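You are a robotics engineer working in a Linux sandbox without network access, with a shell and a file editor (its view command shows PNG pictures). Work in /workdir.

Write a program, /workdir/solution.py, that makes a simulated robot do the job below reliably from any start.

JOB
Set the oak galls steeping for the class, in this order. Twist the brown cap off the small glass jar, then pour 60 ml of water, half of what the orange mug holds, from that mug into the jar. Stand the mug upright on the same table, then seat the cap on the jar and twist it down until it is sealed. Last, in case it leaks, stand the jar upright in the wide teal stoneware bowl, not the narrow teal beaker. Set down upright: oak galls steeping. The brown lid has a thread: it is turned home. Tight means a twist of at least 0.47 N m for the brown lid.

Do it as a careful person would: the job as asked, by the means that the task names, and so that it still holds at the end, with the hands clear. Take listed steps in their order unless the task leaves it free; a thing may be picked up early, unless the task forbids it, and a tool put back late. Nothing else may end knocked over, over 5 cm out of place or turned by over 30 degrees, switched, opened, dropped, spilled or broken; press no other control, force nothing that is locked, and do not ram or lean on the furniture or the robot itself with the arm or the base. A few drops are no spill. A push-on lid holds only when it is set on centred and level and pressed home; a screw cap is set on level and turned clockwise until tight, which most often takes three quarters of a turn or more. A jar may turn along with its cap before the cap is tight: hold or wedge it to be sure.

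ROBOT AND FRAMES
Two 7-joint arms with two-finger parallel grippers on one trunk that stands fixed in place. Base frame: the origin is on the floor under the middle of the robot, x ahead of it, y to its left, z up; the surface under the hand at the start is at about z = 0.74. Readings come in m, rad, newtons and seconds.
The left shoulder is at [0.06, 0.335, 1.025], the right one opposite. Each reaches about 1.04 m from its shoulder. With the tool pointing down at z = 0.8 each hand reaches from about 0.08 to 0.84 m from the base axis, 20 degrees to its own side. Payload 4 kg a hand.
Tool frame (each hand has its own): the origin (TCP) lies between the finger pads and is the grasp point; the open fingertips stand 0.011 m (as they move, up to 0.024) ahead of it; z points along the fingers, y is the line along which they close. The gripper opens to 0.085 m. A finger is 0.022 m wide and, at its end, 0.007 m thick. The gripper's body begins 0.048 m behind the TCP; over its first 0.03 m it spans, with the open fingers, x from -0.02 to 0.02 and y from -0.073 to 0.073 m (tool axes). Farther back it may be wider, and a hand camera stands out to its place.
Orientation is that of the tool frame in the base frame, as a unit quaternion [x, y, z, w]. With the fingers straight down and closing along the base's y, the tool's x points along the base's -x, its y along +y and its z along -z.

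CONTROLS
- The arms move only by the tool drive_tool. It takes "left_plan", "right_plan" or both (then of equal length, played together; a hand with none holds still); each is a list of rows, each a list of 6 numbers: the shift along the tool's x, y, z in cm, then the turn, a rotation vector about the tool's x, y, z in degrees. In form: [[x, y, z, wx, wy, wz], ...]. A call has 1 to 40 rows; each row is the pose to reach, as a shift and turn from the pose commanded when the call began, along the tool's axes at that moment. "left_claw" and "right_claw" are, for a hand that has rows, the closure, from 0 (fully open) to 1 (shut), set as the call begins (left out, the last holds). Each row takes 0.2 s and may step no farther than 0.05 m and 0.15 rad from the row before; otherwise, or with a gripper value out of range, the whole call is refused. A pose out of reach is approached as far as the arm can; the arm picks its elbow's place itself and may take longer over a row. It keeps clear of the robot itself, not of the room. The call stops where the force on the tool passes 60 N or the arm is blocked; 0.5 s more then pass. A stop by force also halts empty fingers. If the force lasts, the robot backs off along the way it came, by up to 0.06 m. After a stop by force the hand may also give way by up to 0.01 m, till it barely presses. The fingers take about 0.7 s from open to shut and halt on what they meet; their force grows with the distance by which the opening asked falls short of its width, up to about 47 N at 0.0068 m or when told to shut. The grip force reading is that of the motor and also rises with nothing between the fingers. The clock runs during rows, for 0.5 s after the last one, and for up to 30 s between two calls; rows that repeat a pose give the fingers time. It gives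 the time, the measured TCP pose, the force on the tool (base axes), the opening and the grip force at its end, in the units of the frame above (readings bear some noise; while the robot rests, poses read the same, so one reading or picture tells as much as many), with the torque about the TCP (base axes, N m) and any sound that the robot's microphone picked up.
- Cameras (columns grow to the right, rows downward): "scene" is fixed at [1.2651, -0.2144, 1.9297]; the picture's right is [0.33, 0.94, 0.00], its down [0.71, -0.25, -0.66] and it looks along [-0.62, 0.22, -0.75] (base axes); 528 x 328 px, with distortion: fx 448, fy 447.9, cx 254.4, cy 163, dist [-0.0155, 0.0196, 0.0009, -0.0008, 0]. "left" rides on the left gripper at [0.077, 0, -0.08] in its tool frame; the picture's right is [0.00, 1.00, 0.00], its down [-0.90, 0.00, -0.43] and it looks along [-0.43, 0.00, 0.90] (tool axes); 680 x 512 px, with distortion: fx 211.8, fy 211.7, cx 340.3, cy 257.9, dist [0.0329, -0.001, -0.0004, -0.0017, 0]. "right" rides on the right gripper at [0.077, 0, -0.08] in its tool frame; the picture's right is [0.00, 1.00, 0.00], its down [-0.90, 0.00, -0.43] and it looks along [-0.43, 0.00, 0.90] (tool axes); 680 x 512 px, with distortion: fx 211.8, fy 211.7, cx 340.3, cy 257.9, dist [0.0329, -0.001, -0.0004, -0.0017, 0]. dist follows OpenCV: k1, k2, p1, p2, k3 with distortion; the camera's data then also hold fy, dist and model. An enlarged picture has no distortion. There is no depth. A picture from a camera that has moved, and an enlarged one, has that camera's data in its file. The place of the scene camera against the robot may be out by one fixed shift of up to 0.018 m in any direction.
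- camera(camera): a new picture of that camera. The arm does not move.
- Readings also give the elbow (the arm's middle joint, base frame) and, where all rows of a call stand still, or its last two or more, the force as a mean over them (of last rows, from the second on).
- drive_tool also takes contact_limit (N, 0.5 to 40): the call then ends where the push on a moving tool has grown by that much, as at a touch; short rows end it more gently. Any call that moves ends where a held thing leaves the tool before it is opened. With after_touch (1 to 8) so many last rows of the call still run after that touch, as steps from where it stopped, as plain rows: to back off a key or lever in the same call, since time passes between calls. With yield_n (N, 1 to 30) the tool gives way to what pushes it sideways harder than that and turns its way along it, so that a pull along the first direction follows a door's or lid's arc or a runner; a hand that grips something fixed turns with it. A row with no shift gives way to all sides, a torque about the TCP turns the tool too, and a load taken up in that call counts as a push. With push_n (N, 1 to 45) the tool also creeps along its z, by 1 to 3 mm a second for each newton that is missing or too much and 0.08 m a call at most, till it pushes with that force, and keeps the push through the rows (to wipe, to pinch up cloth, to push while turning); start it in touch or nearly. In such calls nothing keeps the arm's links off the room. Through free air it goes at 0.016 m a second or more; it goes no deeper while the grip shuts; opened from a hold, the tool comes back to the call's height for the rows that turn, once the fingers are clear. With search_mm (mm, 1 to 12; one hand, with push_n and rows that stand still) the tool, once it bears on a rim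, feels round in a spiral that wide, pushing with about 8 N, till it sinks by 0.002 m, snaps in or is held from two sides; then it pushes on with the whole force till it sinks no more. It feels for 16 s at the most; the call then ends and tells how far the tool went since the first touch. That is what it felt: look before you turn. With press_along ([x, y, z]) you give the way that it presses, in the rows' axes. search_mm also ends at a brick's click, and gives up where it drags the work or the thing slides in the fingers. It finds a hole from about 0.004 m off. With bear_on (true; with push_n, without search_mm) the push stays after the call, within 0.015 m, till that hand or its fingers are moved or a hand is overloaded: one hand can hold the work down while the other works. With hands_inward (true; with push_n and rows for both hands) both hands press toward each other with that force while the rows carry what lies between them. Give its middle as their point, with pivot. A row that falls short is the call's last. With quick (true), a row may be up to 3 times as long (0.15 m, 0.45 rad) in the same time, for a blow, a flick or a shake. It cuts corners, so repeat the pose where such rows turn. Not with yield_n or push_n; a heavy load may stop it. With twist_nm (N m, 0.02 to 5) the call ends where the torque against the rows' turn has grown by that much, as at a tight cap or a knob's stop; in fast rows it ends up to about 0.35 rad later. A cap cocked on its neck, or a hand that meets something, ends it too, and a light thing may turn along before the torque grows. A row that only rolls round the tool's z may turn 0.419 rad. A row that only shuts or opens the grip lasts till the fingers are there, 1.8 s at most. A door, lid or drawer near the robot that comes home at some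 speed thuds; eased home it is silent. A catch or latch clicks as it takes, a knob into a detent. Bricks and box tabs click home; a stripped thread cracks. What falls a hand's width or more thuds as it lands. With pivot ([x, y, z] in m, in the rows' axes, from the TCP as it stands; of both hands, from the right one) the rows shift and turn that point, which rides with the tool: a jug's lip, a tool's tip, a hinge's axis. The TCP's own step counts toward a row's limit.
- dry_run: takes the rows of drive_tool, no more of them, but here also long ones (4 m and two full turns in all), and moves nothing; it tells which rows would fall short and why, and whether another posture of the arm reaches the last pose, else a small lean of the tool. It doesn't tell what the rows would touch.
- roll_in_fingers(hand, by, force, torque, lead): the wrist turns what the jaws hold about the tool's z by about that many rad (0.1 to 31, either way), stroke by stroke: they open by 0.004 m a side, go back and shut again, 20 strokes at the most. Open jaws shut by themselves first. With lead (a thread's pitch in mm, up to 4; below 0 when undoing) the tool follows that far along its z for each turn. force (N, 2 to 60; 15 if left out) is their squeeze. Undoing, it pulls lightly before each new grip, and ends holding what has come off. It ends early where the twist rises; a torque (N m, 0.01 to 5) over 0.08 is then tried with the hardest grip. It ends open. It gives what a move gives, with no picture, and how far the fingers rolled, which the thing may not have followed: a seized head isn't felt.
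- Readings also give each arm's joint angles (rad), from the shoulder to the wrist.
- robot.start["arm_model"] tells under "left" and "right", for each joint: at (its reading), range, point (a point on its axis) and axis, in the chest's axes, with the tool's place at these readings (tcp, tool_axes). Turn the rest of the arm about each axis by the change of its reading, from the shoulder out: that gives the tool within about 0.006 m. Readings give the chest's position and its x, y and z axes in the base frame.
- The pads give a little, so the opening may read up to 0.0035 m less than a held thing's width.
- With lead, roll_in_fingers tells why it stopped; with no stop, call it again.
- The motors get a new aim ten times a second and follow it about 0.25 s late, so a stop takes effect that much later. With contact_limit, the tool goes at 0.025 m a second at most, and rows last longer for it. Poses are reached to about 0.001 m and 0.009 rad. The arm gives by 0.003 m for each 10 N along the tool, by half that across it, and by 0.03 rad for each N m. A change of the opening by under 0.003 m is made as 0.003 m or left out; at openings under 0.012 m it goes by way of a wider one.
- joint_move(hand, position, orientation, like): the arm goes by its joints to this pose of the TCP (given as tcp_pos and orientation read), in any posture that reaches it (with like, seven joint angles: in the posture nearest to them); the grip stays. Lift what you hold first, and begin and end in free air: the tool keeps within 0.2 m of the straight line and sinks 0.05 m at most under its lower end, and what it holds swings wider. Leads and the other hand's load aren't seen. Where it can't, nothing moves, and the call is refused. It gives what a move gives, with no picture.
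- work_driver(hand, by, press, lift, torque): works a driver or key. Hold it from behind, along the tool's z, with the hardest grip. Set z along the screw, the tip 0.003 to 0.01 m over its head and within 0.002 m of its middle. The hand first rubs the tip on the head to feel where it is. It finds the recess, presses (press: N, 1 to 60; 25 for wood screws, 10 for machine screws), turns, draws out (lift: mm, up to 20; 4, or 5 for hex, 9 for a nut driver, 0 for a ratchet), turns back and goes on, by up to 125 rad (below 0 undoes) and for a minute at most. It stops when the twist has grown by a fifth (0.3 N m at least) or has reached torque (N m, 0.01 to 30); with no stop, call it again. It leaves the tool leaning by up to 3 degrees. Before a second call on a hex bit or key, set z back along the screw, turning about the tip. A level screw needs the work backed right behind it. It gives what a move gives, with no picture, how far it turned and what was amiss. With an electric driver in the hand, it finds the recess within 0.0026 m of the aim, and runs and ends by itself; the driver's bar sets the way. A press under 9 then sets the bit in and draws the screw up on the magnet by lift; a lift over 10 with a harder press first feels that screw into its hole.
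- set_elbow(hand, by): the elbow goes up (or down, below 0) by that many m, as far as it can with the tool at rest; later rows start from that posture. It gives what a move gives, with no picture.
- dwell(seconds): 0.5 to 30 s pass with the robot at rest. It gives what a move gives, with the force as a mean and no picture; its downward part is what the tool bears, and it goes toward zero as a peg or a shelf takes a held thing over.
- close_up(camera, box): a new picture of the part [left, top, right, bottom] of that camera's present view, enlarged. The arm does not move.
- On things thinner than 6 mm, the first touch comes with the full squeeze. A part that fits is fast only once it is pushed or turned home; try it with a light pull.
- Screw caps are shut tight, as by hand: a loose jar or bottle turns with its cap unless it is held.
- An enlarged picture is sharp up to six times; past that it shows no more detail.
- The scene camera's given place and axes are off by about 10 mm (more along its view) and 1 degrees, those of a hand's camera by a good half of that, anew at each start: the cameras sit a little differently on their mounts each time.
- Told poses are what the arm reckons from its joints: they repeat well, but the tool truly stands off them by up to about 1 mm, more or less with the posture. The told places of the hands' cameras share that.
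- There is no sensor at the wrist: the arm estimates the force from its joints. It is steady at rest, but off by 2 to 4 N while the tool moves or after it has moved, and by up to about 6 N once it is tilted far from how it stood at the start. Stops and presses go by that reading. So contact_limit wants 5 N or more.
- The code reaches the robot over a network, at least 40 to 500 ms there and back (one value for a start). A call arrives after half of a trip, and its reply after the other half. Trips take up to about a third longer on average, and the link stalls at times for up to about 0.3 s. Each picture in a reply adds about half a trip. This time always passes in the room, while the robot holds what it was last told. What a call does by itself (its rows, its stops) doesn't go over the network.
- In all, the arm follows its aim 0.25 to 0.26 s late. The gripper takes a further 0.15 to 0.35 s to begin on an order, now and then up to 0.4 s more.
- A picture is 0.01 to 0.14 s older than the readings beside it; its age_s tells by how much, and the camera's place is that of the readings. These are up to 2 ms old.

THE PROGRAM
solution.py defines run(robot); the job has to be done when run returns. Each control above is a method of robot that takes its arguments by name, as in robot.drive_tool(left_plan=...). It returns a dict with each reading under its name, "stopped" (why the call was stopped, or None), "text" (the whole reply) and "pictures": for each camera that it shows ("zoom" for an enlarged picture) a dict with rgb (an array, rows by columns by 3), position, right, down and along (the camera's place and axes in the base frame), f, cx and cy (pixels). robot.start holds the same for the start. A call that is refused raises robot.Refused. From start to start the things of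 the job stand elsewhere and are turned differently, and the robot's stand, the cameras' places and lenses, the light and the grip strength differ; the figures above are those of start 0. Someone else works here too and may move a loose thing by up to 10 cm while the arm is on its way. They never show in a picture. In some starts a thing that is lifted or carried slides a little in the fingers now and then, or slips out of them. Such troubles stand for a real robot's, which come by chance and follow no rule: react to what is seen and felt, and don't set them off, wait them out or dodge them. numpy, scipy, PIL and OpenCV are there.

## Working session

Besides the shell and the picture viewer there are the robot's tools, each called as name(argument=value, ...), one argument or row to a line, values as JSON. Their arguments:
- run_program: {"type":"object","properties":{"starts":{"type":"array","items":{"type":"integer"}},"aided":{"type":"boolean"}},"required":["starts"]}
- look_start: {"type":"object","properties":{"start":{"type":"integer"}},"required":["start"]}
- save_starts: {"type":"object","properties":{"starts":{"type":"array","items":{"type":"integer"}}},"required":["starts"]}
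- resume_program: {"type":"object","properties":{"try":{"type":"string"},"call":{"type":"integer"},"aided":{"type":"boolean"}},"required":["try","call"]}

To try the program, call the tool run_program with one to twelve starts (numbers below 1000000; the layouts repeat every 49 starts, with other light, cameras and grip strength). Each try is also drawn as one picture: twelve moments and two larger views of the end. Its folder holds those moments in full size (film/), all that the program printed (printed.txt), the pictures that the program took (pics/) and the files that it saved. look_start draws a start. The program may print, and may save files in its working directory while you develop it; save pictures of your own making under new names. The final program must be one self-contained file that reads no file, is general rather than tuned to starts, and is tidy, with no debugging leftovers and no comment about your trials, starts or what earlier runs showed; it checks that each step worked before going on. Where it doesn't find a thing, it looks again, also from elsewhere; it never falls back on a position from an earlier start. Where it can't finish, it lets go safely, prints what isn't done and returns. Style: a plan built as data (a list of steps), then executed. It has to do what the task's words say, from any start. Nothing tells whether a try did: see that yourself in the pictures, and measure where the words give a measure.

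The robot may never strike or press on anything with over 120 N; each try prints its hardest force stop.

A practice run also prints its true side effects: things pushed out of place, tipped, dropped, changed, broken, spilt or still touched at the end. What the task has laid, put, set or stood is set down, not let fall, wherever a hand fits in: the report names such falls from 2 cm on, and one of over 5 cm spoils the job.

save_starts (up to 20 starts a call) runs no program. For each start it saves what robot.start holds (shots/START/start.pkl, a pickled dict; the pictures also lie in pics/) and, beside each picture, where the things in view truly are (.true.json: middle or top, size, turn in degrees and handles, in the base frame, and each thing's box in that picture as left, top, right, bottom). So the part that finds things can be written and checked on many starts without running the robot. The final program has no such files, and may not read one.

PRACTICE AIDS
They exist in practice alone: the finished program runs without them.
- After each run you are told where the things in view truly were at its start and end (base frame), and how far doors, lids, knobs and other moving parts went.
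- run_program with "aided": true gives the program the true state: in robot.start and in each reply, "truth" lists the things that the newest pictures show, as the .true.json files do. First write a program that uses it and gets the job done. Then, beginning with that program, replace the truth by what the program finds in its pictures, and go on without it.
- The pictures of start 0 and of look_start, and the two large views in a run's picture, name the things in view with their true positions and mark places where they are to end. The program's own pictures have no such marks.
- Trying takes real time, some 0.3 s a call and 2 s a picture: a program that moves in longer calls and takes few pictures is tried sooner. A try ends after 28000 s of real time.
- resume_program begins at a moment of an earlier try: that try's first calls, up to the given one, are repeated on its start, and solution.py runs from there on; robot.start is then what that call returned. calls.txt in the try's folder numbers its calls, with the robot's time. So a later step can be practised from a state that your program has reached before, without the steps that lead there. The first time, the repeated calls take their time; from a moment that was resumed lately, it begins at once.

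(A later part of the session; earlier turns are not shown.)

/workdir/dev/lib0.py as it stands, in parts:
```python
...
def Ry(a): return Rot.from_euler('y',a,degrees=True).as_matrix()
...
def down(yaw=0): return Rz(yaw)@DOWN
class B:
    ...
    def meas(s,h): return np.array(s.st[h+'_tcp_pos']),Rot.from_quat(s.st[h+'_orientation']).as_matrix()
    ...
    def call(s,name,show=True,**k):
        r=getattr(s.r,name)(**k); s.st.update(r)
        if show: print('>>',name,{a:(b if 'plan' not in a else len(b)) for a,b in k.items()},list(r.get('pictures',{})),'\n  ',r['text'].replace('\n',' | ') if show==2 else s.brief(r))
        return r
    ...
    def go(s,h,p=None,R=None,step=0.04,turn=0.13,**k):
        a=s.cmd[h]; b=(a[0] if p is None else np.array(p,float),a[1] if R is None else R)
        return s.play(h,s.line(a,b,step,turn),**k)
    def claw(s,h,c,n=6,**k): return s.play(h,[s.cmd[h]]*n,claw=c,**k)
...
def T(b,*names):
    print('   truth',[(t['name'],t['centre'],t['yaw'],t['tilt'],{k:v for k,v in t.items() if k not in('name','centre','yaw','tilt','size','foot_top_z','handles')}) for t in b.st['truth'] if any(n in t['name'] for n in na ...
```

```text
a l 35.8 [0.36  0.045 1.02 ] rel [ -0.  -1. 233.] -161.0 0 0.0852 0.0 None  []
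a l 36.8 [0.36  0.045 0.96 ] rel [ -0.  -1. 173.] -161.0 0 0.0852 0.1 None  []
a l 37.6 [0.36  0.046 0.92 ] rel [  1.  -1. 133.] -161.0 0 0.0852 0.0 None  []
a l 38.3 [0.36  0.045 0.885] rel [ 1. -0. 98.] -161.0 0 0.0852 0.0 None  []
d l 42.0 [0.36  0.045 0.812] rel [-0. -0. 25.] -161.0 0 0.0852 0.0 None  []
g l 44.1 [0.36  0.045 0.812] rel [-0.  0. 26.] -161.0 0 0.0772 38.2 None  []
c l 45.4 [0.36  0.046 0.833] rel [ 4.  1. 45.] -163.0 0 0.0776 15.4 None  []
c l 46.6 [0.34  0.045 0.842] rel [ 5.  1. 45.] -163.0 0 0.0776 38.8 None  []
c l 48.2 [0.38  0.046 0.842] rel [ 4.  0. 45.] -163.0 0 0.0776 39.1 None  []
c l 49.5 [0.36  0.045 0.872] rel [ 5.  0. 46.] -163.0 0 0.0776 38.9 None  []
c l 51.3 [0.34  0.046 0.922] rel [ 5.  1. 45.] -163.0 0 0.0776 38.4 None  []
c l 52.8 [0.38  0.046 0.922] rel [ 5.  1. 46.] -163.0 0 0.0776 38.8 None  []
c l 54.4 [0.34  0.046 0.922] rel [ 5.  0. 49.] -162.0 1 0.0776 39.5 None  []
c l 56.0 [0.38  0.045 0.922] rel [ 5.  0. 48.] -162.0 1 0.0776 38.6 None  []
c l 57.5 [0.34  0.045 0.922] rel [ 5.  0. 49.] -162.0 1 0.0776 38.5 None  []
c l 59.1 [0.38  0.045 0.922] rel [ 6.  0. 49.] -162.0 1 0.0776 38.6 None  []
c l 60.9 [0.36  0.046 0.871] rel [ 5. -0. 48.] -162.0 1 0.0776 38.2 None  []
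c l 62.4 [0.36  0.045 0.836] rel [ 5.  0. 48.] -162.0 0 0.0776 38.8 None  []
cs l 63.4 [0.36  0.045 0.836] rel [ 5.  0. 48.] -162.0 0 0.0776 38.2 stopped in row 2 (left hand): the force on the tool changed by as much as was asked; the commanded pose now lies on the row's line, as far along as the tool got  []
u l 67.5 [0.362 0.046 1.051] rel [  7.   2. 264.] -162.0 0 0.0852 0.2 None  []

start 13: the program ran to its end; ended at 70 s after 43 calls; force stops 0; side effects: none; picture: runs/007_start13/film.png
truly, at the start (base frame, m): oak gall jar middle [0.488, -0.078, 0.789], turned -142.0 degrees; mug middle [0.353, 0.095, 0.787], turned -26.0 degrees; stoneware bowl middle [0.579, -0.353, 0.786], turned 125.0 degrees; brown lid middle [0.488, -0.078, 0.834], turned -142.0 degrees; yarn ball middle [0.61, 0.192, 0.78], turned -120.0 degrees; yarn ball middle [0.677, 0.307, 0.78], turned 160.0 degrees; yarn ball middle [0.73, 0.086, 0.78], turned 160.0 degrees; yarn ball middle [0.275, 0.43, 0.78], turned -100.0 degrees
truly, at the end (base frame, m): oak gall jar middle [0.488, -0.078, 0.789], turned -142.0 degrees; mug middle [0.353, 0.095, 0.787], turned -26.0 degrees; stoneware bowl middle [0.579, -0.353, 0.786], turned 125.0 degrees; brown lid middle [0.488, -0.078, 0.834], turned -142.0 degrees; yarn ball middle [0.61, 0.192, 0.78], turned -120.0 degrees; yarn ball middle [0.275, 0.43, 0.78], turned -100.0 degrees
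2.7 None  []
c r 17.6 [ 0.468 -0.078  0.956] rel [-1. -0. 58.] -142.0 0 0.0595 42.6 None  []
c r 19.1 [ 0.507 -0.077  0.956] rel [-1. -1. 58.] -142.0 0 0.0595 41.7 None  []
c r 20.7 [ 0.468 -0.078  0.956] rel [-1.  0. 58.] -142.0 0 0.0595 42.2 None  []
c r 22.2 [ 0.507 -0.077  0.956] rel [-1. -1. 58.] -142.0 0 0.0595 42.6 None  []
c r 23.8 [ 0.468 -0.078  0.956] rel [-1.  0. 57.] -142.0 0 0.0595 42.9 None  []
c r 25.3 [ 0.508 -0.078  0.956] rel [-0. -0. 58.] -142.0 0 0.0595 42.3 None  []
c r 27.1 [ 0.488 -0.078  0.905] rel [-0.  0. 57.] -142.0 0 0.0595 42.2 None  []
c r 28.4 [ 0.487 -0.078  0.866] rel [-1. -1. 58.] -142.0 0 0.0595 42.1 None  []
cs r 30.3 [ 0.488 -0.078  0.847] rel [-0. -0. 58.] -142.0 0 0.0595 42.4 stopped in row 5 (right hand): the force on the tool changed by as much as was asked; the commanded pose now lies on the row's line, as far along as the tool got  []
u r 34.6 [ 0.488 -0.078  1.05 ] rel [  1.  -0. 261.] -142.0 0 0.0852 0.0 None  []
a l 37.9 [0.353 0.095 1.02 ] rel [  0.  -1. 233.] -26.0 0 0.0852 0.1 None  []
a l 38.9 [0.353 0.095 0.96 ] rel [ -0.  -0. 173.] -26.0 0 0.0852 0.0 None  []
a l 39.8 [0.352 0.095 0.92 ] rel [ -1.   0. 133.] -26.0 0 0.0852 0.0 None  []
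a l 40.5 [0.352 0.095 0.885] rel [-1.  0. 98.] -26.0 0 0.0852 0.1 None  []
d l 44.0 [0.352 0.094 0.811] rel [-0.  1. 24.] -26.0 0 0.0852 0.1 None  []
g l 46.1 [0.353 0.095 0.812] rel [-0. -0. 25.] -26.0 0 0.0773 42.6 None  []
c l 47.3 [0.353 0.095 0.832] rel [-1. -0. 25.] -26.0 0 0.0773 41.7 None  []
c l 48.5 [0.333 0.095 0.842] rel [-0.  0. 25.] -26.0 0 0.0773 42.4 None  []
c l 50.0 [0.373 0.095 0.842] rel [-0.  0. 24.] -26.0 0 0.0773 42.8 None  []
c l 51.4 [0.352 0.095 0.872] rel [-0.  0. 24.] -26.0 0 0.0773 42.6 None  []
c l 53.1 [0.332 0.095 0.922] rel [ 0. -1. 24.] -26.0 0 0.0773 42.4 None  []
c l 54.7 [0.374 0.095 0.922] rel [ 0. -1. 24.] -26.0 0 0.0773 42.3 None  []
c l 56.2 [0.333 0.095 0.922] rel [ 0. -1. 25.] -26.0 0 0.0773 43.2 None  []
c l 57.8 [0.373 0.095 0.921] rel [-0.  0. 24.] -26.0 0 0.0773 42.2 None  []
c l 59.3 [0.332 0.095 0.922] rel [-1. -1. 24.] -26.0 0 0.0773 42.3 None  []
c l 60.9 [0.373 0.095 0.921] rel [ 0. -1. 24.] -26.0 0 0.0773 42.6 None  []
c l 62.6 [0.352 0.094 0.872] rel [ 0. -1. 24.] -26.0 0 0.0773 42.2 None  []
c l 64.3 [0.352 0.094 0.832] rel [ 0. -1. 25.] -26.0 0 0.0773 42.3 None  []
cs l 65.9 [0.353 0.095 0.812] rel [-0.  0. 25.] -26.0 0 0.0773 43.1 None  []
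u l 70.2 [0.352 0.095 1.05 ] rel [ -0.   0. 264.] -26.0 0 0.0852 0.0 None  []

start 14: the program ran to its end; ended at 78 s after 43 calls; force stops 0; side effects: none; picture: runs/007_start14/film.png
truly, at the start (base frame, m): oak gall jar middle [0.431, -0.117, 0.789], turned 166.0 degrees; mug middle [0.331, 0.215, 0.787], turned -91.0 degrees; stoneware bowl middle [0.602, -0.295, 0.786], turned -117.0 degrees; brown lid middle [0.431, -0.117, 0.834], turned 166.0 degrees; yarn ball middle [0.66, 0.192, 0.78], turned -120.0 degrees
truly, at the end (base frame, m): oak gall jar middle [0.431, -0.117, 0.789], turned 166.0 degrees; mug middle [0.33, 0.216, 0.787], turned -91.0 degrees; stoneware bowl middle [0.602, -0.295, 0.786], turned -117.0 degrees; brown lid middle [0.431, -0.117, 0.834], turned 166.0 degrees; yarn ball middle [0.325, 0.43, 0.78], turned -100.0 degrees; yarn ball middle [0.66, 0.192, 0.78], turned -120.0 degrees
0 0 0.0597 49.5 None  []
c r 20.9 [ 0.412 -0.117  0.956] rel [ 1.  0. 57.] 166.0 0 0.0597 49.3 None  []
c r 22.7 [ 0.451 -0.117  0.956] rel [-0. -0. 57.] 166.0 0 0.0597 49.1 None  []
c r 24.4 [ 0.411 -0.118  0.956] rel [ 0.  0. 57.] 166.0 0 0.0597 49.5 None  []
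c r 26.2 [ 0.451 -0.117  0.956] rel [-0. -0. 58.] 166.0 0 0.0597 49.1 None  []
c r 28.2 [ 0.431 -0.116  0.906] rel [-0.  0. 58.] 166.0 0 0.0597 49.2 None  []
c r 29.7 [ 0.43  -0.116  0.866] rel [ 0.  0. 58.] 166.0 0 0.0597 49.2 None  []
cs r 31.8 [ 0.431 -0.117  0.846] rel [ 0.  0. 57.] 166.0 0 0.0597 49.3 stopped in row 5 (right hand): the force on the tool changed by as much as was asked; the commanded pose now lies on the row's line, as far along as the tool got  []
u r 36.5 [ 0.431 -0.117  1.05 ] rel [  0.  -0. 261.] 166.0 0 0.0851 0.0 None  []
a l 42.2 [0.331 0.215 1.021] rel [ -0.  -0. 234.] -91.0 0 0.0851 0.1 None  []
a l 43.3 [0.33  0.215 0.96 ] rel [  0.  -1. 173.] -91.0 0 0.0851 0.0 None  []
a l 44.4 [0.331 0.215 0.92 ] rel [  0.  -1. 133.] -91.0 0 0.0851 0.1 None  []
a l 45.4 [0.331 0.214 0.886] rel [-1. -1. 99.] -91.0 0 0.0851 0.0 None  []
d l 49.0 [0.331 0.215 0.812] rel [-0. -0. 25.] -91.0 0 0.0851 0.0 None  []
g l 51.4 [0.331 0.215 0.812] rel [-0.  1. 25.] -91.0 0 0.0771 48.4 None  []
c l 52.7 [0.331 0.214 0.832] rel [-0.  1. 25.] -91.0 0 0.0771 48.3 None  []
c l 54.1 [0.311 0.215 0.842] rel [-0.  1. 24.] -91.0 0 0.0771 48.7 None  []
c l 55.8 [0.351 0.215 0.842] rel [ 0.  1. 25.] -91.0 0 0.0771 49.3 None  []
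c l 57.5 [0.331 0.215 0.872] rel [-0.  1. 25.] -91.0 0 0.0771 49.0 None  []
c l 59.5 [0.31  0.215 0.922] rel [ 0.  0. 25.] -91.0 0 0.0771 48.4 None  []
c l 61.2 [0.351 0.215 0.922] rel [-0.  1. 25.] -91.0 0 0.0771 48.8 None  []
c l 63.0 [0.311 0.215 0.923] rel [-1.  1. 25.] -91.0 0 0.0771 48.0 None  []
c l 64.7 [0.351 0.215 0.922] rel [ 0.  1. 25.] -91.0 0 0.0771 49.2 None  []
c l 66.4 [0.311 0.215 0.922] rel [ 0.  1. 24.] -91.0 0 0.0771 48.9 None  []
c l 68.2 [0.351 0.216 0.922] rel [-0.  1. 25.] -91.0 0 0.0771 48.6 None  []
c l 70.1 [0.331 0.215 0.872] rel [-0.  1. 25.] -91.0 0 0.0771 48.3 None  []
c l 71.9 [0.331 0.215 0.832] rel [-1.  1. 25.] -91.0 0 0.0771 48.7 None  []
cs l 73.9 [0.331 0.215 0.812] rel [-1.  1. 24.] -91.0 0 0.0771 49.0 stopped in row 5 (left hand): the force on the tool changed by as much as was asked; the commanded pose now lies on the row's line, as far along as the tool got  []
u l 78.0 [0.332 0.216 1.05 ] rel [ -0.   3. 263.] -91.0 0 0.0851 0.1 None  []

start 15: the program ran to its end; ended at 73 s after 43 calls; force stops 0; side effects: none; picture: runs/007_start15/film.png
truly, at the start (base frame, m): oak gall jar middle [0.471, -0.109, 0.789], turned 50.0 degrees; mug middle [0.287, 0.079, 0.787], turned 180.0 degrees; stoneware bowl middle [0.445, -0.27, 0.786], turned 6.0 degrees; brown lid middle [0.471, -0.109, 0.834], turned 50.0 degrees; yarn ball middle [0.61, 0.242, 0.78], turned -120.0 degrees
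truly, at the end (base frame, m): oak gall jar middle [0.472, -0.109, 0.789], turned 50.0 degrees; mug middle [0.286, 0.079, 0.787], turned -180.0 degrees; stoneware bowl middle [0.445, -0.27, 0.786], turned 6.0 degrees; brown lid middle [0.472, -0.109, 0.834], turned 50.0 degrees
] 50.0 0 0.0588 48.8 None  []
c r 16.0 [ 0.451 -0.109  0.956] rel [ 0. -0. 57.] 50.0 0 0.0588 49.4 None  []
c r 17.6 [ 0.491 -0.109  0.956] rel [ 0.  0. 57.] 50.0 0 0.0588 48.7 None  []
c r 19.1 [ 0.451 -0.109  0.956] rel [ 0. -0. 56.] 50.0 0 0.0588 49.4 None  []
c r 20.7 [ 0.491 -0.108  0.956] rel [ 0. -1. 57.] 50.0 0 0.0588 49.2 None  []
c r 22.3 [ 0.451 -0.109  0.956] rel [ 0.  0. 57.] 50.0 0 0.0588 49.4 None  []
c r 23.9 [ 0.491 -0.108  0.956] rel [ 0. -1. 57.] 50.0 0 0.0588 48.9 None  []
c r 25.6 [ 0.471 -0.108  0.906] rel [-0. -1. 57.] 50.0 0 0.0588 49.7 None  []
c r 27.8 [ 0.471 -0.109  0.866] rel [ 0. -0. 57.] 50.0 0 0.0588 48.9 None  []
cs r 29.3 [ 0.472 -0.109  0.846] rel [ 0.  0. 57.] 50.0 0 0.0588 49.3 None  []
u r 34.6 [ 0.471 -0.109  1.051] rel [ -1.  -1. 262.] 50.0 0 0.0852 0.1 None  []
a l 38.9 [0.287 0.079 1.02 ] rel [  0.  -0. 233.] 180.0 0 0.0852 0.0 None  []
a l 39.9 [0.287 0.079 0.96 ] rel [ -0.  -1. 172.] 180.0 0 0.0852 0.2 None  []
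a l 40.7 [0.287 0.079 0.92 ] rel [ -0.  -0. 133.] 180.0 0 0.0852 0.1 None  []
a l 41.4 [0.287 0.079 0.885] rel [ 0.  0. 98.] 180.0 0 0.0852 0.0 None  []
d l 44.9 [0.287 0.079 0.812] rel [ 0.  0. 25.] 180.0 0 0.0852 0.1 None  []
g l 47.3 [0.287 0.079 0.813] rel [ 0.  0. 26.] 180.0 0 0.0772 49.3 None  []
c l 49.2 [0.286 0.08  0.832] rel [ 0.  0. 25.] 180.0 0 0.0772 49.4 None  []
c l 50.4 [0.267 0.08  0.842] rel [-0.  0. 26.] 180.0 0 0.0772 49.3 None  []
c l 52.0 [0.306 0.08  0.842] rel [-1.  0. 25.] 180.0 0 0.0772 48.9 None  []
c l 53.4 [0.286 0.08  0.872] rel [-1.  1. 25.] 180.0 0 0.0772 49.0 None  []
c l 55.1 [0.267 0.079 0.922] rel [-0. -0. 25.] 180.0 0 0.0772 48.5 None  []
c l 56.7 [0.307 0.08  0.922] rel [-0. -1. 25.] -180.0 0 0.0772 49.0 None  []
c l 58.3 [0.266 0.079 0.922] rel [ 0. -0. 25.] 180.0 0 0.0772 49.5 None  []
c l 59.9 [0.307 0.08  0.922] rel [ 0. -1. 25.] -180.0 0 0.0772 49.5 None  []
c l 61.4 [0.266 0.08  0.922] rel [ 1.  0. 25.] 180.0 0 0.0772 48.7 None  []
c l 63.1 [0.307 0.08  0.922] rel [ 1.  0. 25.] -180.0 0 0.0772 49.1 None  []
c l 64.9 [0.286 0.08  0.872] rel [ 0.  0. 25.] 180.0 0 0.0772 49.3 None  []
c l 66.7 [0.286 0.08  0.832] rel [-0.  0. 25.] 180.0 0 0.0772 49.2 None  []
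cs l 68.6 [0.286 0.079 0.812] rel [ 0.  0. 24.] 180.0 0 0.0772 49.0 stopped in row 5 (left hand): the force on the tool changed by as much as was asked; the commanded pose now lies on the row's line, as far along as the tool got  []
u l 72.5 [0.287 0.08  1.05 ] rel [  1.  -0. 263.] -180.0 0 0.0852 0.0 None  []

start 18: the program ran to its end; ended at 79 s after 43 calls; force stops 0; side effects: none; picture: runs/007_start18/film.png
truly, at the start (base frame, m): oak gall jar middle [0.285, -0.039, 0.789], turned -65.0 degrees; mug middle [0.436, 0.123, 0.787], turned 162.0 degrees; stoneware bowl middle [0.402, -0.282, 0.786], turned -17.0 degrees; brown lid middle [0.285, -0.039, 0.834], turned -65.0 degrees; yarn ball middle [0.61, 0.292, 0.78], turned -120.0 degrees
truly, at the end (base frame, m): oak gall jar middle [0.286, -0.039, 0.789], turned -65.0 degrees; mug middle [0.437, 0.123, 0.787], turned 162.0 degrees; stoneware bowl middle [0.402, -0.282, 0.786], turned -17.0 degrees; brown lid middle [0.286, -0.039, 0.834], turned -65.0 degrees; yarn ball middle [0.61, 0.292, 0.78], turned -120.0 degrees; yarn ball middle [0.73, 0.186, 0.78], turned 160.0 degrees; yarn ball middle [0.772, 0.08, 0.78], turned 180.0 degrees
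0 0 0.0595 48.7 None  []
c r 22.1 [ 0.265 -0.039  0.956] rel [-0.  0. 57.] -65.0 0 0.0595 48.5 None  []
c r 23.9 [ 0.306 -0.039  0.956] rel [-1.  0. 57.] -65.0 0 0.0595 48.5 None  []
c r 25.7 [ 0.265 -0.039  0.956] rel [ 0.  1. 57.] -65.0 0 0.0595 48.1 None  []
c r 27.5 [ 0.305 -0.039  0.955] rel [-1.  0. 57.] -65.0 0 0.0595 48.2 None  []
c r 29.6 [ 0.285 -0.039  0.906] rel [-0.  0. 57.] -65.0 0 0.0595 48.4 None  []
c r 31.2 [ 0.285 -0.039  0.866] rel [ 0.  0. 57.] -65.0 0 0.0595 49.0 None  []
cs r 33.2 [ 0.285 -0.039  0.846] rel [ 0. -0. 58.] -65.0 0 0.0595 48.9 stopped in row 5 (right hand): the force on the tool changed by as much as was asked; the commanded pose now lies on the row's line, as far along as the tool got  []
u r 37.9 [ 0.284 -0.04   1.05 ] rel [ -1.   1. 262.] -65.0 0 0.0852 0.1 None  []
a l 41.8 [0.436 0.123 1.02 ] rel [ -1.   1. 233.] 162.0 0 0.0852 0.0 None  []
a l 43.0 [0.436 0.123 0.96 ] rel [ -1.   1. 172.] 162.0 0 0.0852 0.1 None  []
a l 44.1 [0.436 0.122 0.92 ] rel [  0.   1. 133.] 162.0 0 0.0852 0.1 None  []
a l 45.1 [0.435 0.123 0.885] rel [-1.  1. 98.] 162.0 0 0.0852 0.0 None  []
d l 48.8 [0.436 0.123 0.812] rel [-0.  0. 25.] 162.0 0 0.0852 0.0 None  []
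g l 51.2 [0.436 0.123 0.812] rel [-0. -0. 25.] 162.0 0 0.0773 47.9 None  []
c l 52.6 [0.435 0.123 0.832] rel [-1.  0. 25.] 162.0 0 0.0773 48.4 None  []
c l 54.0 [0.416 0.123 0.842] rel [-0. -0. 24.] 162.0 0 0.0773 48.6 None  []
c l 55.8 [0.456 0.124 0.842] rel [-0. -0. 25.] 162.0 0 0.0773 47.7 None  []
c l 57.5 [0.436 0.123 0.872] rel [-0.  0. 25.] 162.0 0 0.0773 48.4 None  []
c l 59.5 [0.416 0.123 0.923] rel [-0. -0. 25.] 162.0 0 0.0773 48.3 None  []
c l 61.3 [0.456 0.123 0.922] rel [-0.  0. 25.] 162.0 0 0.0773 48.0 None  []
c l 63.1 [0.416 0.123 0.922] rel [-1. -1. 25.] 162.0 0 0.0773 48.3 None  []
c l 64.9 [0.456 0.123 0.921] rel [-1. -0. 24.] 162.0 0 0.0773 48.0 None  []
c l 66.7 [0.415 0.124 0.922] rel [-1. -0. 25.] 162.0 0 0.0773 48.0 None  []
c l 68.5 [0.455 0.123 0.922] rel [-1. -0. 25.] 162.0 0 0.0773 48.2 None  []
c l 70.6 [0.435 0.123 0.872] rel [-1. -0. 24.] 162.0 0 0.0773 47.6 None  []
c l 72.3 [0.436 0.123 0.832] rel [-0. -1. 24.] 162.0 0 0.0773 48.2 None  []
cs l 74.6 [0.436 0.123 0.812] rel [ 0. -0. 24.] 162.0 0 0.0773 47.9 stopped in row 5 (left hand): the force on the tool changed by as much as was asked; the commanded pose now lies on the row's line, as far along as the tool got  []
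u l 79.0 [0.435 0.123 1.05 ] rel [ -0.   1. 263.] 162.0 0 0.0852 0.2 None  []

start 19: the program ran to its end; ended at 77 s after 43 calls; force stops 0; side effects: none; picture: runs/007_start19/film.png
truly, at the start (base frame, m): oak gall jar middle [0.451, -0.093, 0.789], turned 67.0 degrees; mug middle [0.304, 0.182, 0.787], turned 154.0 degrees; stoneware bowl middle [0.705, -0.4, 0.786], turned -137.0 degrees; brown lid middle [0.451, -0.093, 0.834], turned 67.0 degrees
truly, at the end (base frame, m): oak gall jar middle [0.451, -0.092, 0.789], turned 67.0 degrees; mug middle [0.304, 0.182, 0.787], turned 154.0 degrees; stoneware bowl middle [0.705, -0.4, 0.786], turned -137.0 degrees; brown lid middle [0.451, -0.092, 0.834], turned 67.0 degrees; yarn ball middle [0.275, 0.43, 0.78], turned -100.0 degrees; yarn ball middle [0.61, 0.192, 0.78], turned -120.0 degrees
57.] 67.0 0 0.0591 49.1 None  []
c r 21.8 [ 0.431 -0.093  0.956] rel [ 0.  0. 57.] 67.0 0 0.0591 49.7 None  []
c r 23.4 [ 0.471 -0.093  0.956] rel [ 0.  0. 57.] 67.0 0 0.0591 48.6 None  []
c r 25.2 [ 0.431 -0.093  0.956] rel [-0. -0. 57.] 67.0 0 0.0591 49.3 None  []
c r 26.9 [ 0.471 -0.093  0.956] rel [ 1. -0. 57.] 67.0 0 0.0591 48.9 None  []
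c r 28.8 [ 0.451 -0.093  0.906] rel [ 0. -0. 57.] 67.0 0 0.0591 49.3 None  []
c r 30.2 [ 0.45  -0.092  0.866] rel [ 0.  0. 58.] 67.0 0 0.0591 48.7 None  []
cs r 32.3 [ 0.451 -0.093  0.846] rel [ 0.  1. 57.] 67.0 0 0.0591 49.1 stopped in row 5 (right hand): the force on the tool changed by as much as was asked; the commanded pose now lies on the row's line, as far along as the tool got  []
u r 36.7 [ 0.451 -0.093  1.05 ] rel [  0.   1. 261.] 67.0 0 0.0853 0.1 None  []
a l 40.6 [0.304 0.182 1.019] rel [  1.  -0. 232.] 154.0 0 0.0853 0.0 None  []
a l 41.7 [0.304 0.182 0.96 ] rel [  0.  -0. 173.] 154.0 0 0.0853 0.1 None  []
a l 42.6 [0.304 0.182 0.92 ] rel [ -0.  -1. 133.] 154.0 0 0.0853 0.1 None  []
a l 43.5 [0.304 0.182 0.885] rel [-0. -1. 98.] 154.0 0 0.0853 0.0 None  []
d l 47.1 [0.304 0.182 0.812] rel [-0.  0. 25.] 154.0 0 0.0853 0.0 None  []
g l 49.8 [0.304 0.182 0.812] rel [-0. -0. 25.] 154.0 0 0.0772 49.4 None  []
c l 51.1 [0.304 0.182 0.832] rel [-1.  0. 24.] 154.0 0 0.0772 49.4 None  []
c l 52.4 [0.283 0.182 0.842] rel [-1. -0. 25.] 154.0 0 0.0772 49.2 None  []
c l 54.1 [0.324 0.183 0.842] rel [-0. -1. 24.] 154.0 0 0.0772 49.0 None  []
c l 55.6 [0.304 0.182 0.872] rel [-1. -0. 24.] 154.0 0 0.0772 49.1 None  []
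c l 57.5 [0.284 0.182 0.922] rel [-0.  0. 25.] 154.0 0 0.0772 49.6 None  []
c l 59.2 [0.324 0.182 0.921] rel [-0. -0. 24.] 154.0 0 0.0772 48.7 None  []
c l 60.9 [0.284 0.181 0.922] rel [-0. -0. 24.] 154.0 0 0.0772 49.3 None  []
c l 62.6 [0.324 0.182 0.922] rel [ 0. -0. 25.] 154.0 0 0.0772 49.4 None  []
c l 64.3 [0.284 0.182 0.922] rel [-1.  0. 25.] 154.0 0 0.0772 49.8 None  []
c l 66.0 [0.324 0.182 0.922] rel [-0.  0. 25.] 154.0 0 0.0772 49.2 None  []
c l 67.8 [0.304 0.182 0.872] rel [-0.  0. 25.] 154.0 0 0.0772 49.3 None  []
c l 69.5 [0.303 0.182 0.831] rel [-0. -0. 24.] 154.0 0 0.0772 49.2 None  []
cs l 71.7 [0.304 0.182 0.812] rel [-0. -0. 24.] 154.0 0 0.0772 49.4 stopped in row 5 (left hand): the force on the tool changed by as much as was asked; the commanded pose now lies on the row's line, as far along as the tool got  []
u l 76.6 [0.304 0.182 1.05 ] rel [ -0.  -1. 263.] 154.0 0 0.0853 0.0 None  []

start 21: the program ran to its end; ended at 81 s after 43 calls; force stops 0; side effects: none; picture: runs/007_start21/film.png
truly, at the start (base frame, m): oak gall jar middle [0.487, -0.124, 0.789], turned -125.0 degrees; mug middle [0.328, 0.311, 0.787], turned -81.0 degrees; stoneware bowl middle [0.337, -0.153, 0.786], turned 172.0 degrees; brown lid middle [0.487, -0.124, 0.834], turned -125.0 degrees; yarn ball middle [0.61, 0.242, 0.78], turned -120.0 degrees; yarn ball middle [0.73, 0.136, 0.78], turned 160.0 degrees; yarn ball middle [0.677, 0.357, 0.78], turned 160.0 degrees
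truly, at the end (base frame, m): oak gall jar middle [0.487, -0.124, 0.789], turned -125.0 degrees; mug middle [0.328, 0.311, 0.787], turned -81.0 degrees; stoneware bowl middle [0.337, -0.153, 0.786], turned 172.0 degrees; yarn ball middle [0.275, 0.48, 0.78], turned -100.0 degrees; brown lid middle [0.487, -0.124, 0.834], turned -125.0 degrees; yarn ball middle [0.61, 0.242, 0.78], turned -120.0 degrees; yarn ball middle [0.677, 0.357, 0.78], turned 160.0 degrees; yarn ball middle [0.541, 0.592, 0.78], turned 160.0 degrees; yarn ball middle [0.638, 0.487, 0.78], turned 180.0 degrees
88 48.7 None  []
c r 21.7 [ 0.467 -0.124  0.956] rel [ 1.  0. 57.] -125.0 0 0.0588 48.6 None  []
c r 23.5 [ 0.507 -0.124  0.956] rel [ 0. -0. 58.] -125.0 0 0.0588 48.8 None  []
c r 25.3 [ 0.468 -0.124  0.956] rel [ 1.  0. 57.] -125.0 0 0.0588 48.5 None  []
c r 27.2 [ 0.507 -0.124  0.956] rel [ 1.  0. 58.] -125.0 0 0.0588 48.6 None  []
c r 29.2 [ 0.487 -0.124  0.906] rel [ 1. -0. 57.] -125.0 0 0.0588 49.0 None  []
c r 30.9 [ 0.487 -0.124  0.866] rel [ 1. -0. 57.] -125.0 0 0.0588 48.4 None  []
cs r 33.0 [ 0.488 -0.124  0.847] rel [ 1. -0. 58.] -125.0 0 0.0588 48.4 stopped in row 5 (right hand): the force on the tool changed by as much as was asked; the commanded pose now lies on the row's line, as far along as the tool got  []
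u r 37.5 [ 0.486 -0.124  1.05 ] rel [ -0.  -0. 261.] -125.0 0 0.0852 0.1 None  []
a l 44.1 [0.327 0.312 1.02 ] rel [  0.  -1. 233.] -81.0 0 0.0852 0.1 None  []
a l 45.4 [0.328 0.31  0.96 ] rel [ -1.  -2. 173.] -81.0 0 0.0852 0.1 None  []
a l 46.4 [0.328 0.31  0.92 ] rel [ -2.  -1. 133.] -81.0 0 0.0852 0.1 None  []
a l 47.5 [0.328 0.311 0.885] rel [ 0. -0. 98.] -81.0 0 0.0852 0.2 None  []
d l 51.2 [0.327 0.311 0.812] rel [ 0. -1. 25.] -81.0 0 0.0852 0.1 None  []
g l 53.5 [0.327 0.311 0.812] rel [ 0. -1. 25.] -81.0 0 0.0772 49.7 None  []
c l 55.0 [0.327 0.31  0.832] rel [-0. -1. 25.] -81.0 0 0.0772 49.1 None  []
c l 56.4 [0.308 0.31  0.842] rel [-0. -1. 24.] -81.0 0 0.0772 49.6 None  []
c l 58.2 [0.348 0.311 0.842] rel [ 0. -1. 25.] -81.0 0 0.0772 49.9 None  []
c l 59.8 [0.328 0.31  0.872] rel [-1. -1. 24.] -81.0 0 0.0772 49.5 None  []
c l 61.8 [0.308 0.311 0.922] rel [ 1. -1. 24.] -81.0 0 0.0772 49.3 None  []
c l 63.6 [0.347 0.311 0.922] rel [-0. -1. 25.] -81.0 0 0.0772 49.6 None  []
c l 65.4 [0.308 0.31  0.922] rel [-0. -1. 25.] -81.0 0 0.0772 49.2 None  []
c l 67.2 [0.348 0.31  0.922] rel [-0. -0. 24.] -81.0 0 0.0772 49.2 None  []
c l 69.0 [0.308 0.311 0.922] rel [ 0. -0. 25.] -81.0 0 0.0772 49.0 None  []
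c l 70.8 [0.348 0.311 0.922] rel [-0. -1. 25.] -81.0 0 0.0772 49.1 None  []
c l 72.8 [0.327 0.31  0.872] rel [-0. -1. 24.] -81.0 0 0.0772 49.1 None  []
c l 74.6 [0.327 0.311 0.832] rel [-0. -1. 25.] -81.0 0 0.0772 48.8 None  []
cs l 76.8 [0.327 0.311 0.812] rel [-0. -1. 24.] -81.0 0 0.0772 49.5 stopped in row 5 (left hand): the force on the tool changed by as much as was asked; the commanded pose now lies on the row's line, as far along as the tool got  []
u l 81.2 [0.328 0.311 1.05 ] rel [  0.   0. 263.] -81.0 0 0.0852 0.1 None  []

start 25: the program ran to its end; ended at 71 s after 43 calls; force stops 0; side effects: none; picture: runs/007_start25/film.png
truly, at the start (base frame, m): oak gall jar middle [0.5, -0.132, 0.789], turned 119.0 degrees; mug middle [0.388, 0.07, 0.787], turned -102.0 degrees; far class table top [0.8, 0.225, 0.74], turned 180.0 degrees; stoneware bowl middle [0.72, -0.309, 0.786], turned -139.0 degrees; brown lid middle [0.5, -0.132, 0.834], turned 119.0 degrees
truly, at the end (base frame, m): oak gall jar middle [0.5, -0.132, 0.789], turned 119.0 degrees; mug middle [0.388, 0.07, 0.787], turned -102.0 degrees; far class table top [0.8, 0.225, 0.74], turned 180.0 degrees; stoneware bowl middle [0.72, -0.309, 0.786], turned -139.0 degrees; brown lid middle [0.5, -0.132, 0.834], turned 119.0 degrees; yarn ball middle [0.61, 0.242, 0.78], turned -120.0 degrees; yarn ball middle [0.73, 0.136, 0.78], turned 160.0 degrees
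[]
c r 15.5 [ 0.479 -0.132  0.956] rel [ 0. -0. 57.] 119.0 0 0.0592 41.0 None  []
c r 17.1 [ 0.52  -0.132  0.956] rel [ 0.  0. 58.] 119.0 0 0.0592 41.3 None  []
c r 18.6 [ 0.48  -0.132  0.956] rel [ 0.  0. 57.] 119.0 0 0.0592 41.3 None  []
c r 20.2 [ 0.52  -0.132  0.956] rel [-0. -0. 57.] 119.0 0 0.0592 41.8 None  []
c r 21.8 [ 0.48  -0.132  0.956] rel [-0. -0. 57.] 119.0 0 0.0592 41.4 None  []
c r 23.3 [ 0.52  -0.132  0.955] rel [-0.  0. 57.] 119.0 0 0.0592 41.4 None  []
c r 25.1 [ 0.5   -0.132  0.906] rel [ 0. -0. 58.] 119.0 0 0.0592 41.6 None  []
c r 26.5 [ 0.5   -0.132  0.866] rel [-0. -1. 57.] 119.0 0 0.0592 41.6 None  []
cs r 28.6 [ 0.5   -0.132  0.846] rel [-0. -0. 57.] 119.0 0 0.0592 42.1 stopped in row 5 (right hand): the force on the tool changed by as much as was asked; the commanded pose now lies on the row's line, as far along as the tool got  []
u r 32.7 [ 0.5   -0.132  1.05 ] rel [ -0.   0. 261.] 119.0 0 0.0853 0.0 None  []
a l 38.8 [0.388 0.07  1.02 ] rel [ -0.  -0. 233.] -102.0 0 0.0853 0.0 None  []
a l 39.8 [0.388 0.07  0.96 ] rel [  0.  -0. 173.] -102.0 0 0.0853 0.1 None  []
a l 40.5 [0.388 0.07  0.92 ] rel [  0.  -0. 133.] -102.0 0 0.0853 0.1 None  []
a l 41.5 [0.388 0.07  0.885] rel [ 1. -1. 98.] -102.0 0 0.0853 0.1 None  []
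d l 44.9 [0.388 0.07  0.812] rel [-0. -0. 25.] -102.0 0 0.0853 0.1 None  []
g l 47.1 [0.388 0.07  0.812] rel [-0. -0. 25.] -102.0 0 0.0771 41.4 None  []
c l 48.2 [0.388 0.07  0.832] rel [-0. -0. 24.] -102.0 0 0.0771 41.4 None  []
c l 49.4 [0.368 0.07  0.843] rel [-1. -1. 25.] -102.0 0 0.0771 41.4 None  []
c l 51.0 [0.408 0.07  0.842] rel [-0. -1. 25.] -102.0 0 0.0771 41.6 None  []
c l 52.3 [0.387 0.07  0.872] rel [-1. -0. 25.] -102.0 0 0.0771 40.8 None  []
c l 54.1 [0.367 0.07  0.922] rel [-1. -1. 24.] -102.0 0 0.0771 41.4 None  []
c l 55.8 [0.408 0.07  0.922] rel [-1. -1. 25.] -102.0 0 0.0771 41.6 None  []
c l 57.3 [0.367 0.07  0.922] rel [-1. -1. 25.] -102.0 0 0.0771 41.4 None  []
c l 58.9 [0.408 0.07  0.922] rel [-1. -0. 25.] -102.0 0 0.0771 41.3 None  []
c l 60.5 [0.368 0.07  0.922] rel [-1. -1. 25.] -102.0 0 0.0771 41.7 None  []
c l 62.0 [0.408 0.07  0.922] rel [-1. -1. 25.] -102.0 0 0.0771 41.3 None  []
c l 63.8 [0.388 0.07  0.872] rel [-0. -0. 25.] -102.0 0 0.0771 40.7 None  []
c l 65.4 [0.388 0.07  0.832] rel [-1. -1. 25.] -102.0 0 0.0771 40.8 None  []
cs l 66.9 [0.388 0.069 0.812] rel [-1. -1. 24.] -102.0 0 0.0771 41.6 None  []
u l 71.3 [0.388 0.07  1.05 ] rel [  0.  -1. 263.] -102.0 0 0.0853 0.1 None  []

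start 28: the program ran to its end; ended at 82 s after 43 calls; force stops 0; side effects: none; picture: runs/007_start28/film.png
truly, at the start (base frame, m): oak gall jar middle [0.389, 0.017, 0.789], turned -146.0 degrees; mug middle [0.423, 0.325, 0.787], turned -61.0 degrees; stoneware bowl middle [0.428, -0.202, 0.786], turned -178.0 degrees; brown lid middle [0.389, 0.017, 0.834], turned -146.0 degrees; yarn ball middle [0.61, 0.242, 0.78], turned -120.0 degrees
truly, at the end (base frame, m): oak gall jar middle [0.389, 0.017, 0.789], turned -146.0 degrees; mug middle [0.423, 0.324, 0.787], turned -60.0 degrees; stoneware bowl middle [0.428, -0.202, 0.786], turned -178.0 degrees; yarn ball middle [0.61, 0.242, 0.78], turned -120.0 degrees; yarn ball middle [0.275, 0.48, 0.78], turned -100.0 degrees; yarn ball middle [0.677, 0.357, 0.78], turned 160.0 degrees; brown lid middle [0.389, 0.017, 0.834], turned -146.0 degrees; yarn ball middle [0.638, 0.487, 0.78], turned 180.0 degrees; yarn ball middle [0.541, 0.592, 0.78], turned 160.0 degrees; yarn ball middle [0.762, 0.241, 0.78], turned 130.0 degrees
[ 0. -0. 57.] -146.0 0 0.0592 38.7 None  []
c r 18.4 [0.369 0.018 0.956] rel [ 1.  1. 57.] -146.0 0 0.0592 38.8 None  []
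c r 20.2 [0.409 0.016 0.956] rel [ 1.  1. 57.] -146.0 0 0.0592 38.8 None  []
c r 22.0 [0.369 0.017 0.956] rel [ 0.  0. 57.] -146.0 0 0.0592 38.3 None  []
c r 23.9 [0.409 0.017 0.955] rel [ 0.  0. 57.] -146.0 0 0.0592 38.8 None  []
c r 25.7 [0.369 0.017 0.956] rel [ 0.  0. 57.] -146.0 0 0.0592 38.4 None  []
c r 27.5 [0.41  0.017 0.956] rel [ 0. -0. 57.] -146.0 0 0.0592 38.7 None  []
c r 29.4 [0.389 0.018 0.906] rel [ 1.  1. 57.] -146.0 0 0.0592 38.4 None  []
c r 31.1 [0.389 0.017 0.866] rel [ 0.  1. 57.] -146.0 0 0.0592 38.5 None  []
cs r 32.9 [0.389 0.017 0.846] rel [ 0. -0. 57.] -146.0 0 0.0592 38.7 None  []
u r 37.8 [0.389 0.016 1.051] rel [ -0.   1. 262.] -146.0 0 0.0851 0.1 None  []
a l 44.6 [0.423 0.325 1.019] rel [  1.  -1. 232.] -61.0 0 0.0851 0.1 None  []
a l 45.8 [0.423 0.325 0.96 ] rel [  1.  -0. 173.] -61.0 0 0.0851 0.1 None  []
a l 46.8 [0.423 0.325 0.92 ] rel [  1.   0. 132.] -61.0 0 0.0851 0.0 None  []
a l 47.8 [0.423 0.325 0.885] rel [ 1. -0. 98.] -61.0 0 0.0851 0.0 None  []
d l 51.5 [0.423 0.325 0.812] rel [ 0. -0. 25.] -61.0 0 0.0851 0.1 None  []
g l 54.1 [0.423 0.325 0.812] rel [ 0.  0. 25.] -61.0 0 0.0771 38.7 None  []
c l 55.5 [0.423 0.325 0.832] rel [ 0. -0. 24.] -61.0 0 0.0771 38.3 None  []
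c l 56.9 [0.403 0.325 0.842] rel [-1.  0. 25.] -61.0 0 0.0771 38.6 None  []
c l 58.7 [0.443 0.325 0.842] rel [ 0. -0. 25.] -61.0 0 0.0771 38.0 None  []
c l 60.2 [0.422 0.325 0.872] rel [-1. -0. 25.] -61.0 0 0.0771 38.8 None  []
c l 62.3 [0.403 0.325 0.922] rel [ 1. -0. 29.] -61.0 1 0.0771 38.7 None  []
c l 64.1 [0.443 0.325 0.922] rel [ 0. -0. 30.] -61.0 1 0.0771 38.4 None  []
c l 66.1 [0.403 0.325 0.922] rel [ 0. -0. 37.] -60.0 2 0.0771 38.8 None  []
c l 67.9 [0.443 0.325 0.921] rel [ 0.  0. 36.] -60.0 2 0.0771 38.5 None  []
c l 69.7 [0.403 0.326 0.922] rel [ 1.  1. 36.] -60.0 2 0.0771 39.0 None  []
c l 71.7 [0.443 0.325 0.922] rel [ 0. -0. 37.] -60.0 2 0.0771 39.1 None  []
c l 73.7 [0.423 0.325 0.872] rel [ 1. -0. 37.] -60.0 2 0.0771 38.5 None  []
c l 75.5 [0.423 0.325 0.832] rel [ 0.  0. 36.] -60.0 2 0.0771 39.1 None  []
cs l 77.1 [0.423 0.325 0.826] rel [ 1. -0. 36.] -60.0 2 0.0771 38.7 stopped in row 4 (left hand): the force on the tool changed by as much as was asked; the commanded pose now lies on the row's line, as far along as the tool got  []
u l 81.7 [0.422 0.327 1.05 ] rel [  2.   1. 264.] -60.0 0 0.0851 0.0 None  []
```

```bash
cd /workdir; grep -l MOVED runs/007*/printed.txt; for s in 6 10 28; do grep '^c r' runs/007_start$s/printed.txt | cut -c1-80 | sed -n '1p;4p'; done; cat runs/007_start10/calls.txt | sed -n 26,31p | cut -c1-200
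```

```text
c r 10.0 [ 0.372 -0.067  0.866] rel [ 0.  0. 57.] -70.0 0 0.0593 44.5 None  []
c r 14.4 [ 0.372 -0.067  0.906] rel [ 0. -0. 58.] -70.0 0 0.0593 44.4 None  []
c r 10.0 [ 0.486 -0.124  0.866] rel [-0.  1. 57.] 114.0 0 0.0592 38.8 None  []
c r 14.1 [ 0.486 -0.125  0.906] rel [-0.  0. 57.] 114.0 0 0.0592 38.5 None  []
c r 11.4 [0.389 0.018 0.866] rel [ 1.  0. 57.] -146.0 0 0.0592 38.7 None  []
c r 16.3 [0.389 0.017 0.906] rel [ 0. -0. 57.] -146.0 0 0.0592 38.7 None  []
26 38.3 s drive_tool
27 42.0 s drive_tool
28 44.1 s drive_tool
29 45.4 s drive_tool
30 46.6 s drive_tool
31 48.2 s drive_tool
```

```bash
cd /workdir; cat > dev/e5.py <<'E'
def run(robot):
    b=B(robot); f=open('log.txt','w'); last=[None]
    def tr(n): return [t for t in b.st['truth'] if n in t['name']][0]
    h='left'; n='mug'
    def log(tag,r):
        t=tr(n); p,R=b.meas(h); rel=(R.T@(np.array(t['centre'])-p)*1000).round(0)
        if last[0] is None or abs(rel-last[0]).max()>2 or r['stopped'] or b.st[h+'_finger_force']<33 and tag[0]=='c':
            print(tag,b.st['time'],p[2],'rel',rel,t['tilt'],round(np.degrees(np.arccos(-R[2,2]))),b.st[h+'_grip_width'],b.st[h+'_finger_force'],r['stopped'],file=f,flush=True); last[0]=rel
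    b.go('right',[0.35,-0.35,1.1],show=0)
    yaw=(tr(n)['yaw']+40)%180-40; z=0.800
    c=np.array(tr(n)['centre'])
    for att in range(3):
        c=np.array(tr(n)['centre'])
        b.go(h,[c[0],c[1],0.89],down(yaw),show=0)
        r=b.go(h,[c[0],c[1],z],step=0.01,contact_limit=8,show=0)
        r=b.claw(h,1,show=0); log('g',r)
        r=b.go(h,[c[0],c[1],z+0.05],step=0.01,show=0); log('c up',r)
        if not r['stopped'] and last[0][2]<20: break
        b.go(h,[c[0],c[1],z],step=0.005,contact_limit=6,show=0); b.claw(h,0,show=0); b.go(h,[c[0],c[1],0.89],show=0)
    P=np.array([0.40,0.2,0.88])
    r=b.go(h,P,down(120),step=0.02,show=0); log('c mv',r)
    r=b.go(h,P,down(120)@Ry(50),step=0.02,turn=0.08,show=0); log('c tilt',r)
    for i in range(20):
        r=b.call('dwell',seconds=2,show=0); log('c dwell',r)
    for i in range(40):
        r=b.go(h,P+[0,0,0.01*(i%2)],down(120)@Ry(50+i%2*2),step=0.002,show=0); log('c wiggle',r)
        if r['stopped']: break
    b.call('camera',camera='left',show=0)
E
cat dev/lib0.py dev/e5.py > solution.py
```

```text
(no output)
```

run_program(
  starts=[6,10,28],
  aided=true,
)

```text
start 6: the program ran to its end; ended at 145 s after 68 calls; force stops 0; side effects: mug tipped; mug is still touched; picture: runs/008_start6/film.png
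truly, at the start (base frame, m): oak gall jar middle [0.372, -0.067, 0.789], turned -70.0 degrees; mug middle [0.353, 0.228, 0.787], turned -167.0 degrees; stoneware bowl middle [0.383, -0.254, 0.786], turned 12.0 degrees; brown lid middle [0.372, -0.067, 0.834], turned -70.0 degrees
truly, at the end (base frame, m): oak gall jar middle [0.372, -0.067, 0.789], turned -70.0 degrees; mug middle [0.407, 0.188, 0.876], turned -60.0 degrees; far class table top [0.8, 0.325, 0.74], turned -180.0 degrees; stoneware bowl middle [0.383, -0.254, 0.786], turned 12.0 degrees; brown lid middle [0.372, -0.067, 0.834], turned -70.0 degrees; yarn ball middle [0.61, 0.343, 0.78], turned -120.0 degrees; yarn ball middle [0.729, 0.236, 0.78], turned 160.0 degrees; yarn ball middle [0.772, 0.13, 0.78], turned -180.0 degrees; yarn ball middle [0.677, 0.457, 0.78], turned 160.0 degrees; yarn ball middle [0.762, 0.341, 0.78], turned 130.0 degrees; yarn ball middle [0.275, 0.58, 0.78], turned -100.0 degrees

start 10: the program ran to its end; ended at 139 s after 68 calls; force stops 0; side effects: mug tipped; mug is still touched; picture: runs/008_start10/film.png
truly, at the start (base frame, m): oak gall jar middle [0.486, -0.125, 0.789], turned 114.0 degrees; mug middle [0.36, 0.045, 0.787], turned -161.0 degrees; stoneware bowl middle [0.434, -0.27, 0.786], turned 81.0 degrees; brown lid middle [0.486, -0.125, 0.834], turned 114.0 degrees
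truly, at the end (base frame, m): oak gall jar middle [0.486, -0.125, 0.789], turned 114.0 degrees; mug middle [0.409, 0.185, 0.876], turned -55.0 degrees; stoneware bowl middle [0.434, -0.27, 0.786], turned 81.0 degrees; yarn ball middle [0.61, 0.242, 0.78], turned -120.0 degrees; yarn ball middle [0.275, 0.48, 0.78], turned -100.0 degrees; yarn ball middle [0.677, 0.357, 0.78], turned 160.0 degrees; brown lid middle [0.486, -0.125, 0.834], turned 114.0 degrees; yarn ball middle [0.73, 0.136, 0.78], turned 160.0 degrees; yarn ball middle [0.762, 0.241, 0.78], turned 130.0 degrees; yarn ball middle [0.638, 0.487, 0.78], turned 180.0 degrees; yarn ball middle [0.772, 0.03, 0.78], turned 180.0 degrees; yarn ball middle [0.541, 0.592, 0.78], turned 160.0 degrees

start 28: the program ran to its end; ended at 160 s after 68 calls; force stops 0; side effects: mug tipped; mug is still touched; picture: runs/008_start28/film.png
truly, at the start (base frame, m): oak gall jar middle [0.389, 0.017, 0.789], turned -146.0 degrees; mug middle [0.423, 0.325, 0.787], turned -61.0 degrees; stoneware bowl middle [0.428, -0.202, 0.786], turned -178.0 degrees; brown lid middle [0.389, 0.017, 0.834], turned -146.0 degrees; yarn ball middle [0.61, 0.242, 0.78], turned -120.0 degrees
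truly, at the end (base frame, m): oak gall jar middle [0.389, 0.017, 0.789], turned -146.0 degrees; mug middle [0.408, 0.187, 0.878], turned -60.0 degrees; stoneware bowl middle [0.428, -0.202, 0.786], turned -178.0 degrees; brown lid middle [0.389, 0.017, 0.834], turned -146.0 degrees; yarn ball middle [0.61, 0.242, 0.78], turned -120.0 degrees; yarn ball middle [0.275, 0.48, 0.78], turned -100.0 degrees; yarn ball middle [0.677, 0.357, 0.78], turned 160.0 degrees; yarn ball middle [0.73, 0.136, 0.78], turned 160.0 degrees; yarn ball middle [0.762, 0.241, 0.78], turned 130.0 degrees; yarn ball middle [0.638, 0.487, 0.78], turned 180.0 degrees; yarn ball middle [0.772, 0.03, 0.78], turned 180.0 degrees; yarn ball middle [0.541, 0.592, 0.78], turned 160.0 degrees
```

```bash
cd /workdir; tail -n 30 runs/008*/log.txt | cut -c1-200; ls runs/008_start6
```

```text
==> runs/008_start10/log.txt <==
g 9.6 0.8017 rel [-0.  1. 14.] 0 0 0.08 37.2 None
c up 11.4 0.8498 rel [-1.  0. 17.] 0 0 0.0768 38.2 None
c mv 14.8 0.8794 rel [-1. -1. 21.] 2 0 0.076 38.5 None

==> runs/008_start28/log.txt <==
g 15.9 0.8015 rel [ 0.  0. 15.] 0 0 0.0803 37.7 None
c wiggle 82.7 0.8899 rel [ 0.  0. 18.] 51 52 0.0768 37.1 None

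==> runs/008_start6/log.txt <==
g 11.9 0.8018 rel [-1.  0. 15.] 0 0 0.0801 43.7 None
c mv 17.4 0.8797 rel [-0.  0. 18.] 0 0 0.0767 43.6 None
c wiggle 97.0 0.8899 rel [-3. -0. 18.] 48 52 0.0767 43.8 None
calls.txt
film
film.png
log.txt
pics
printed.txt
solution.py
```

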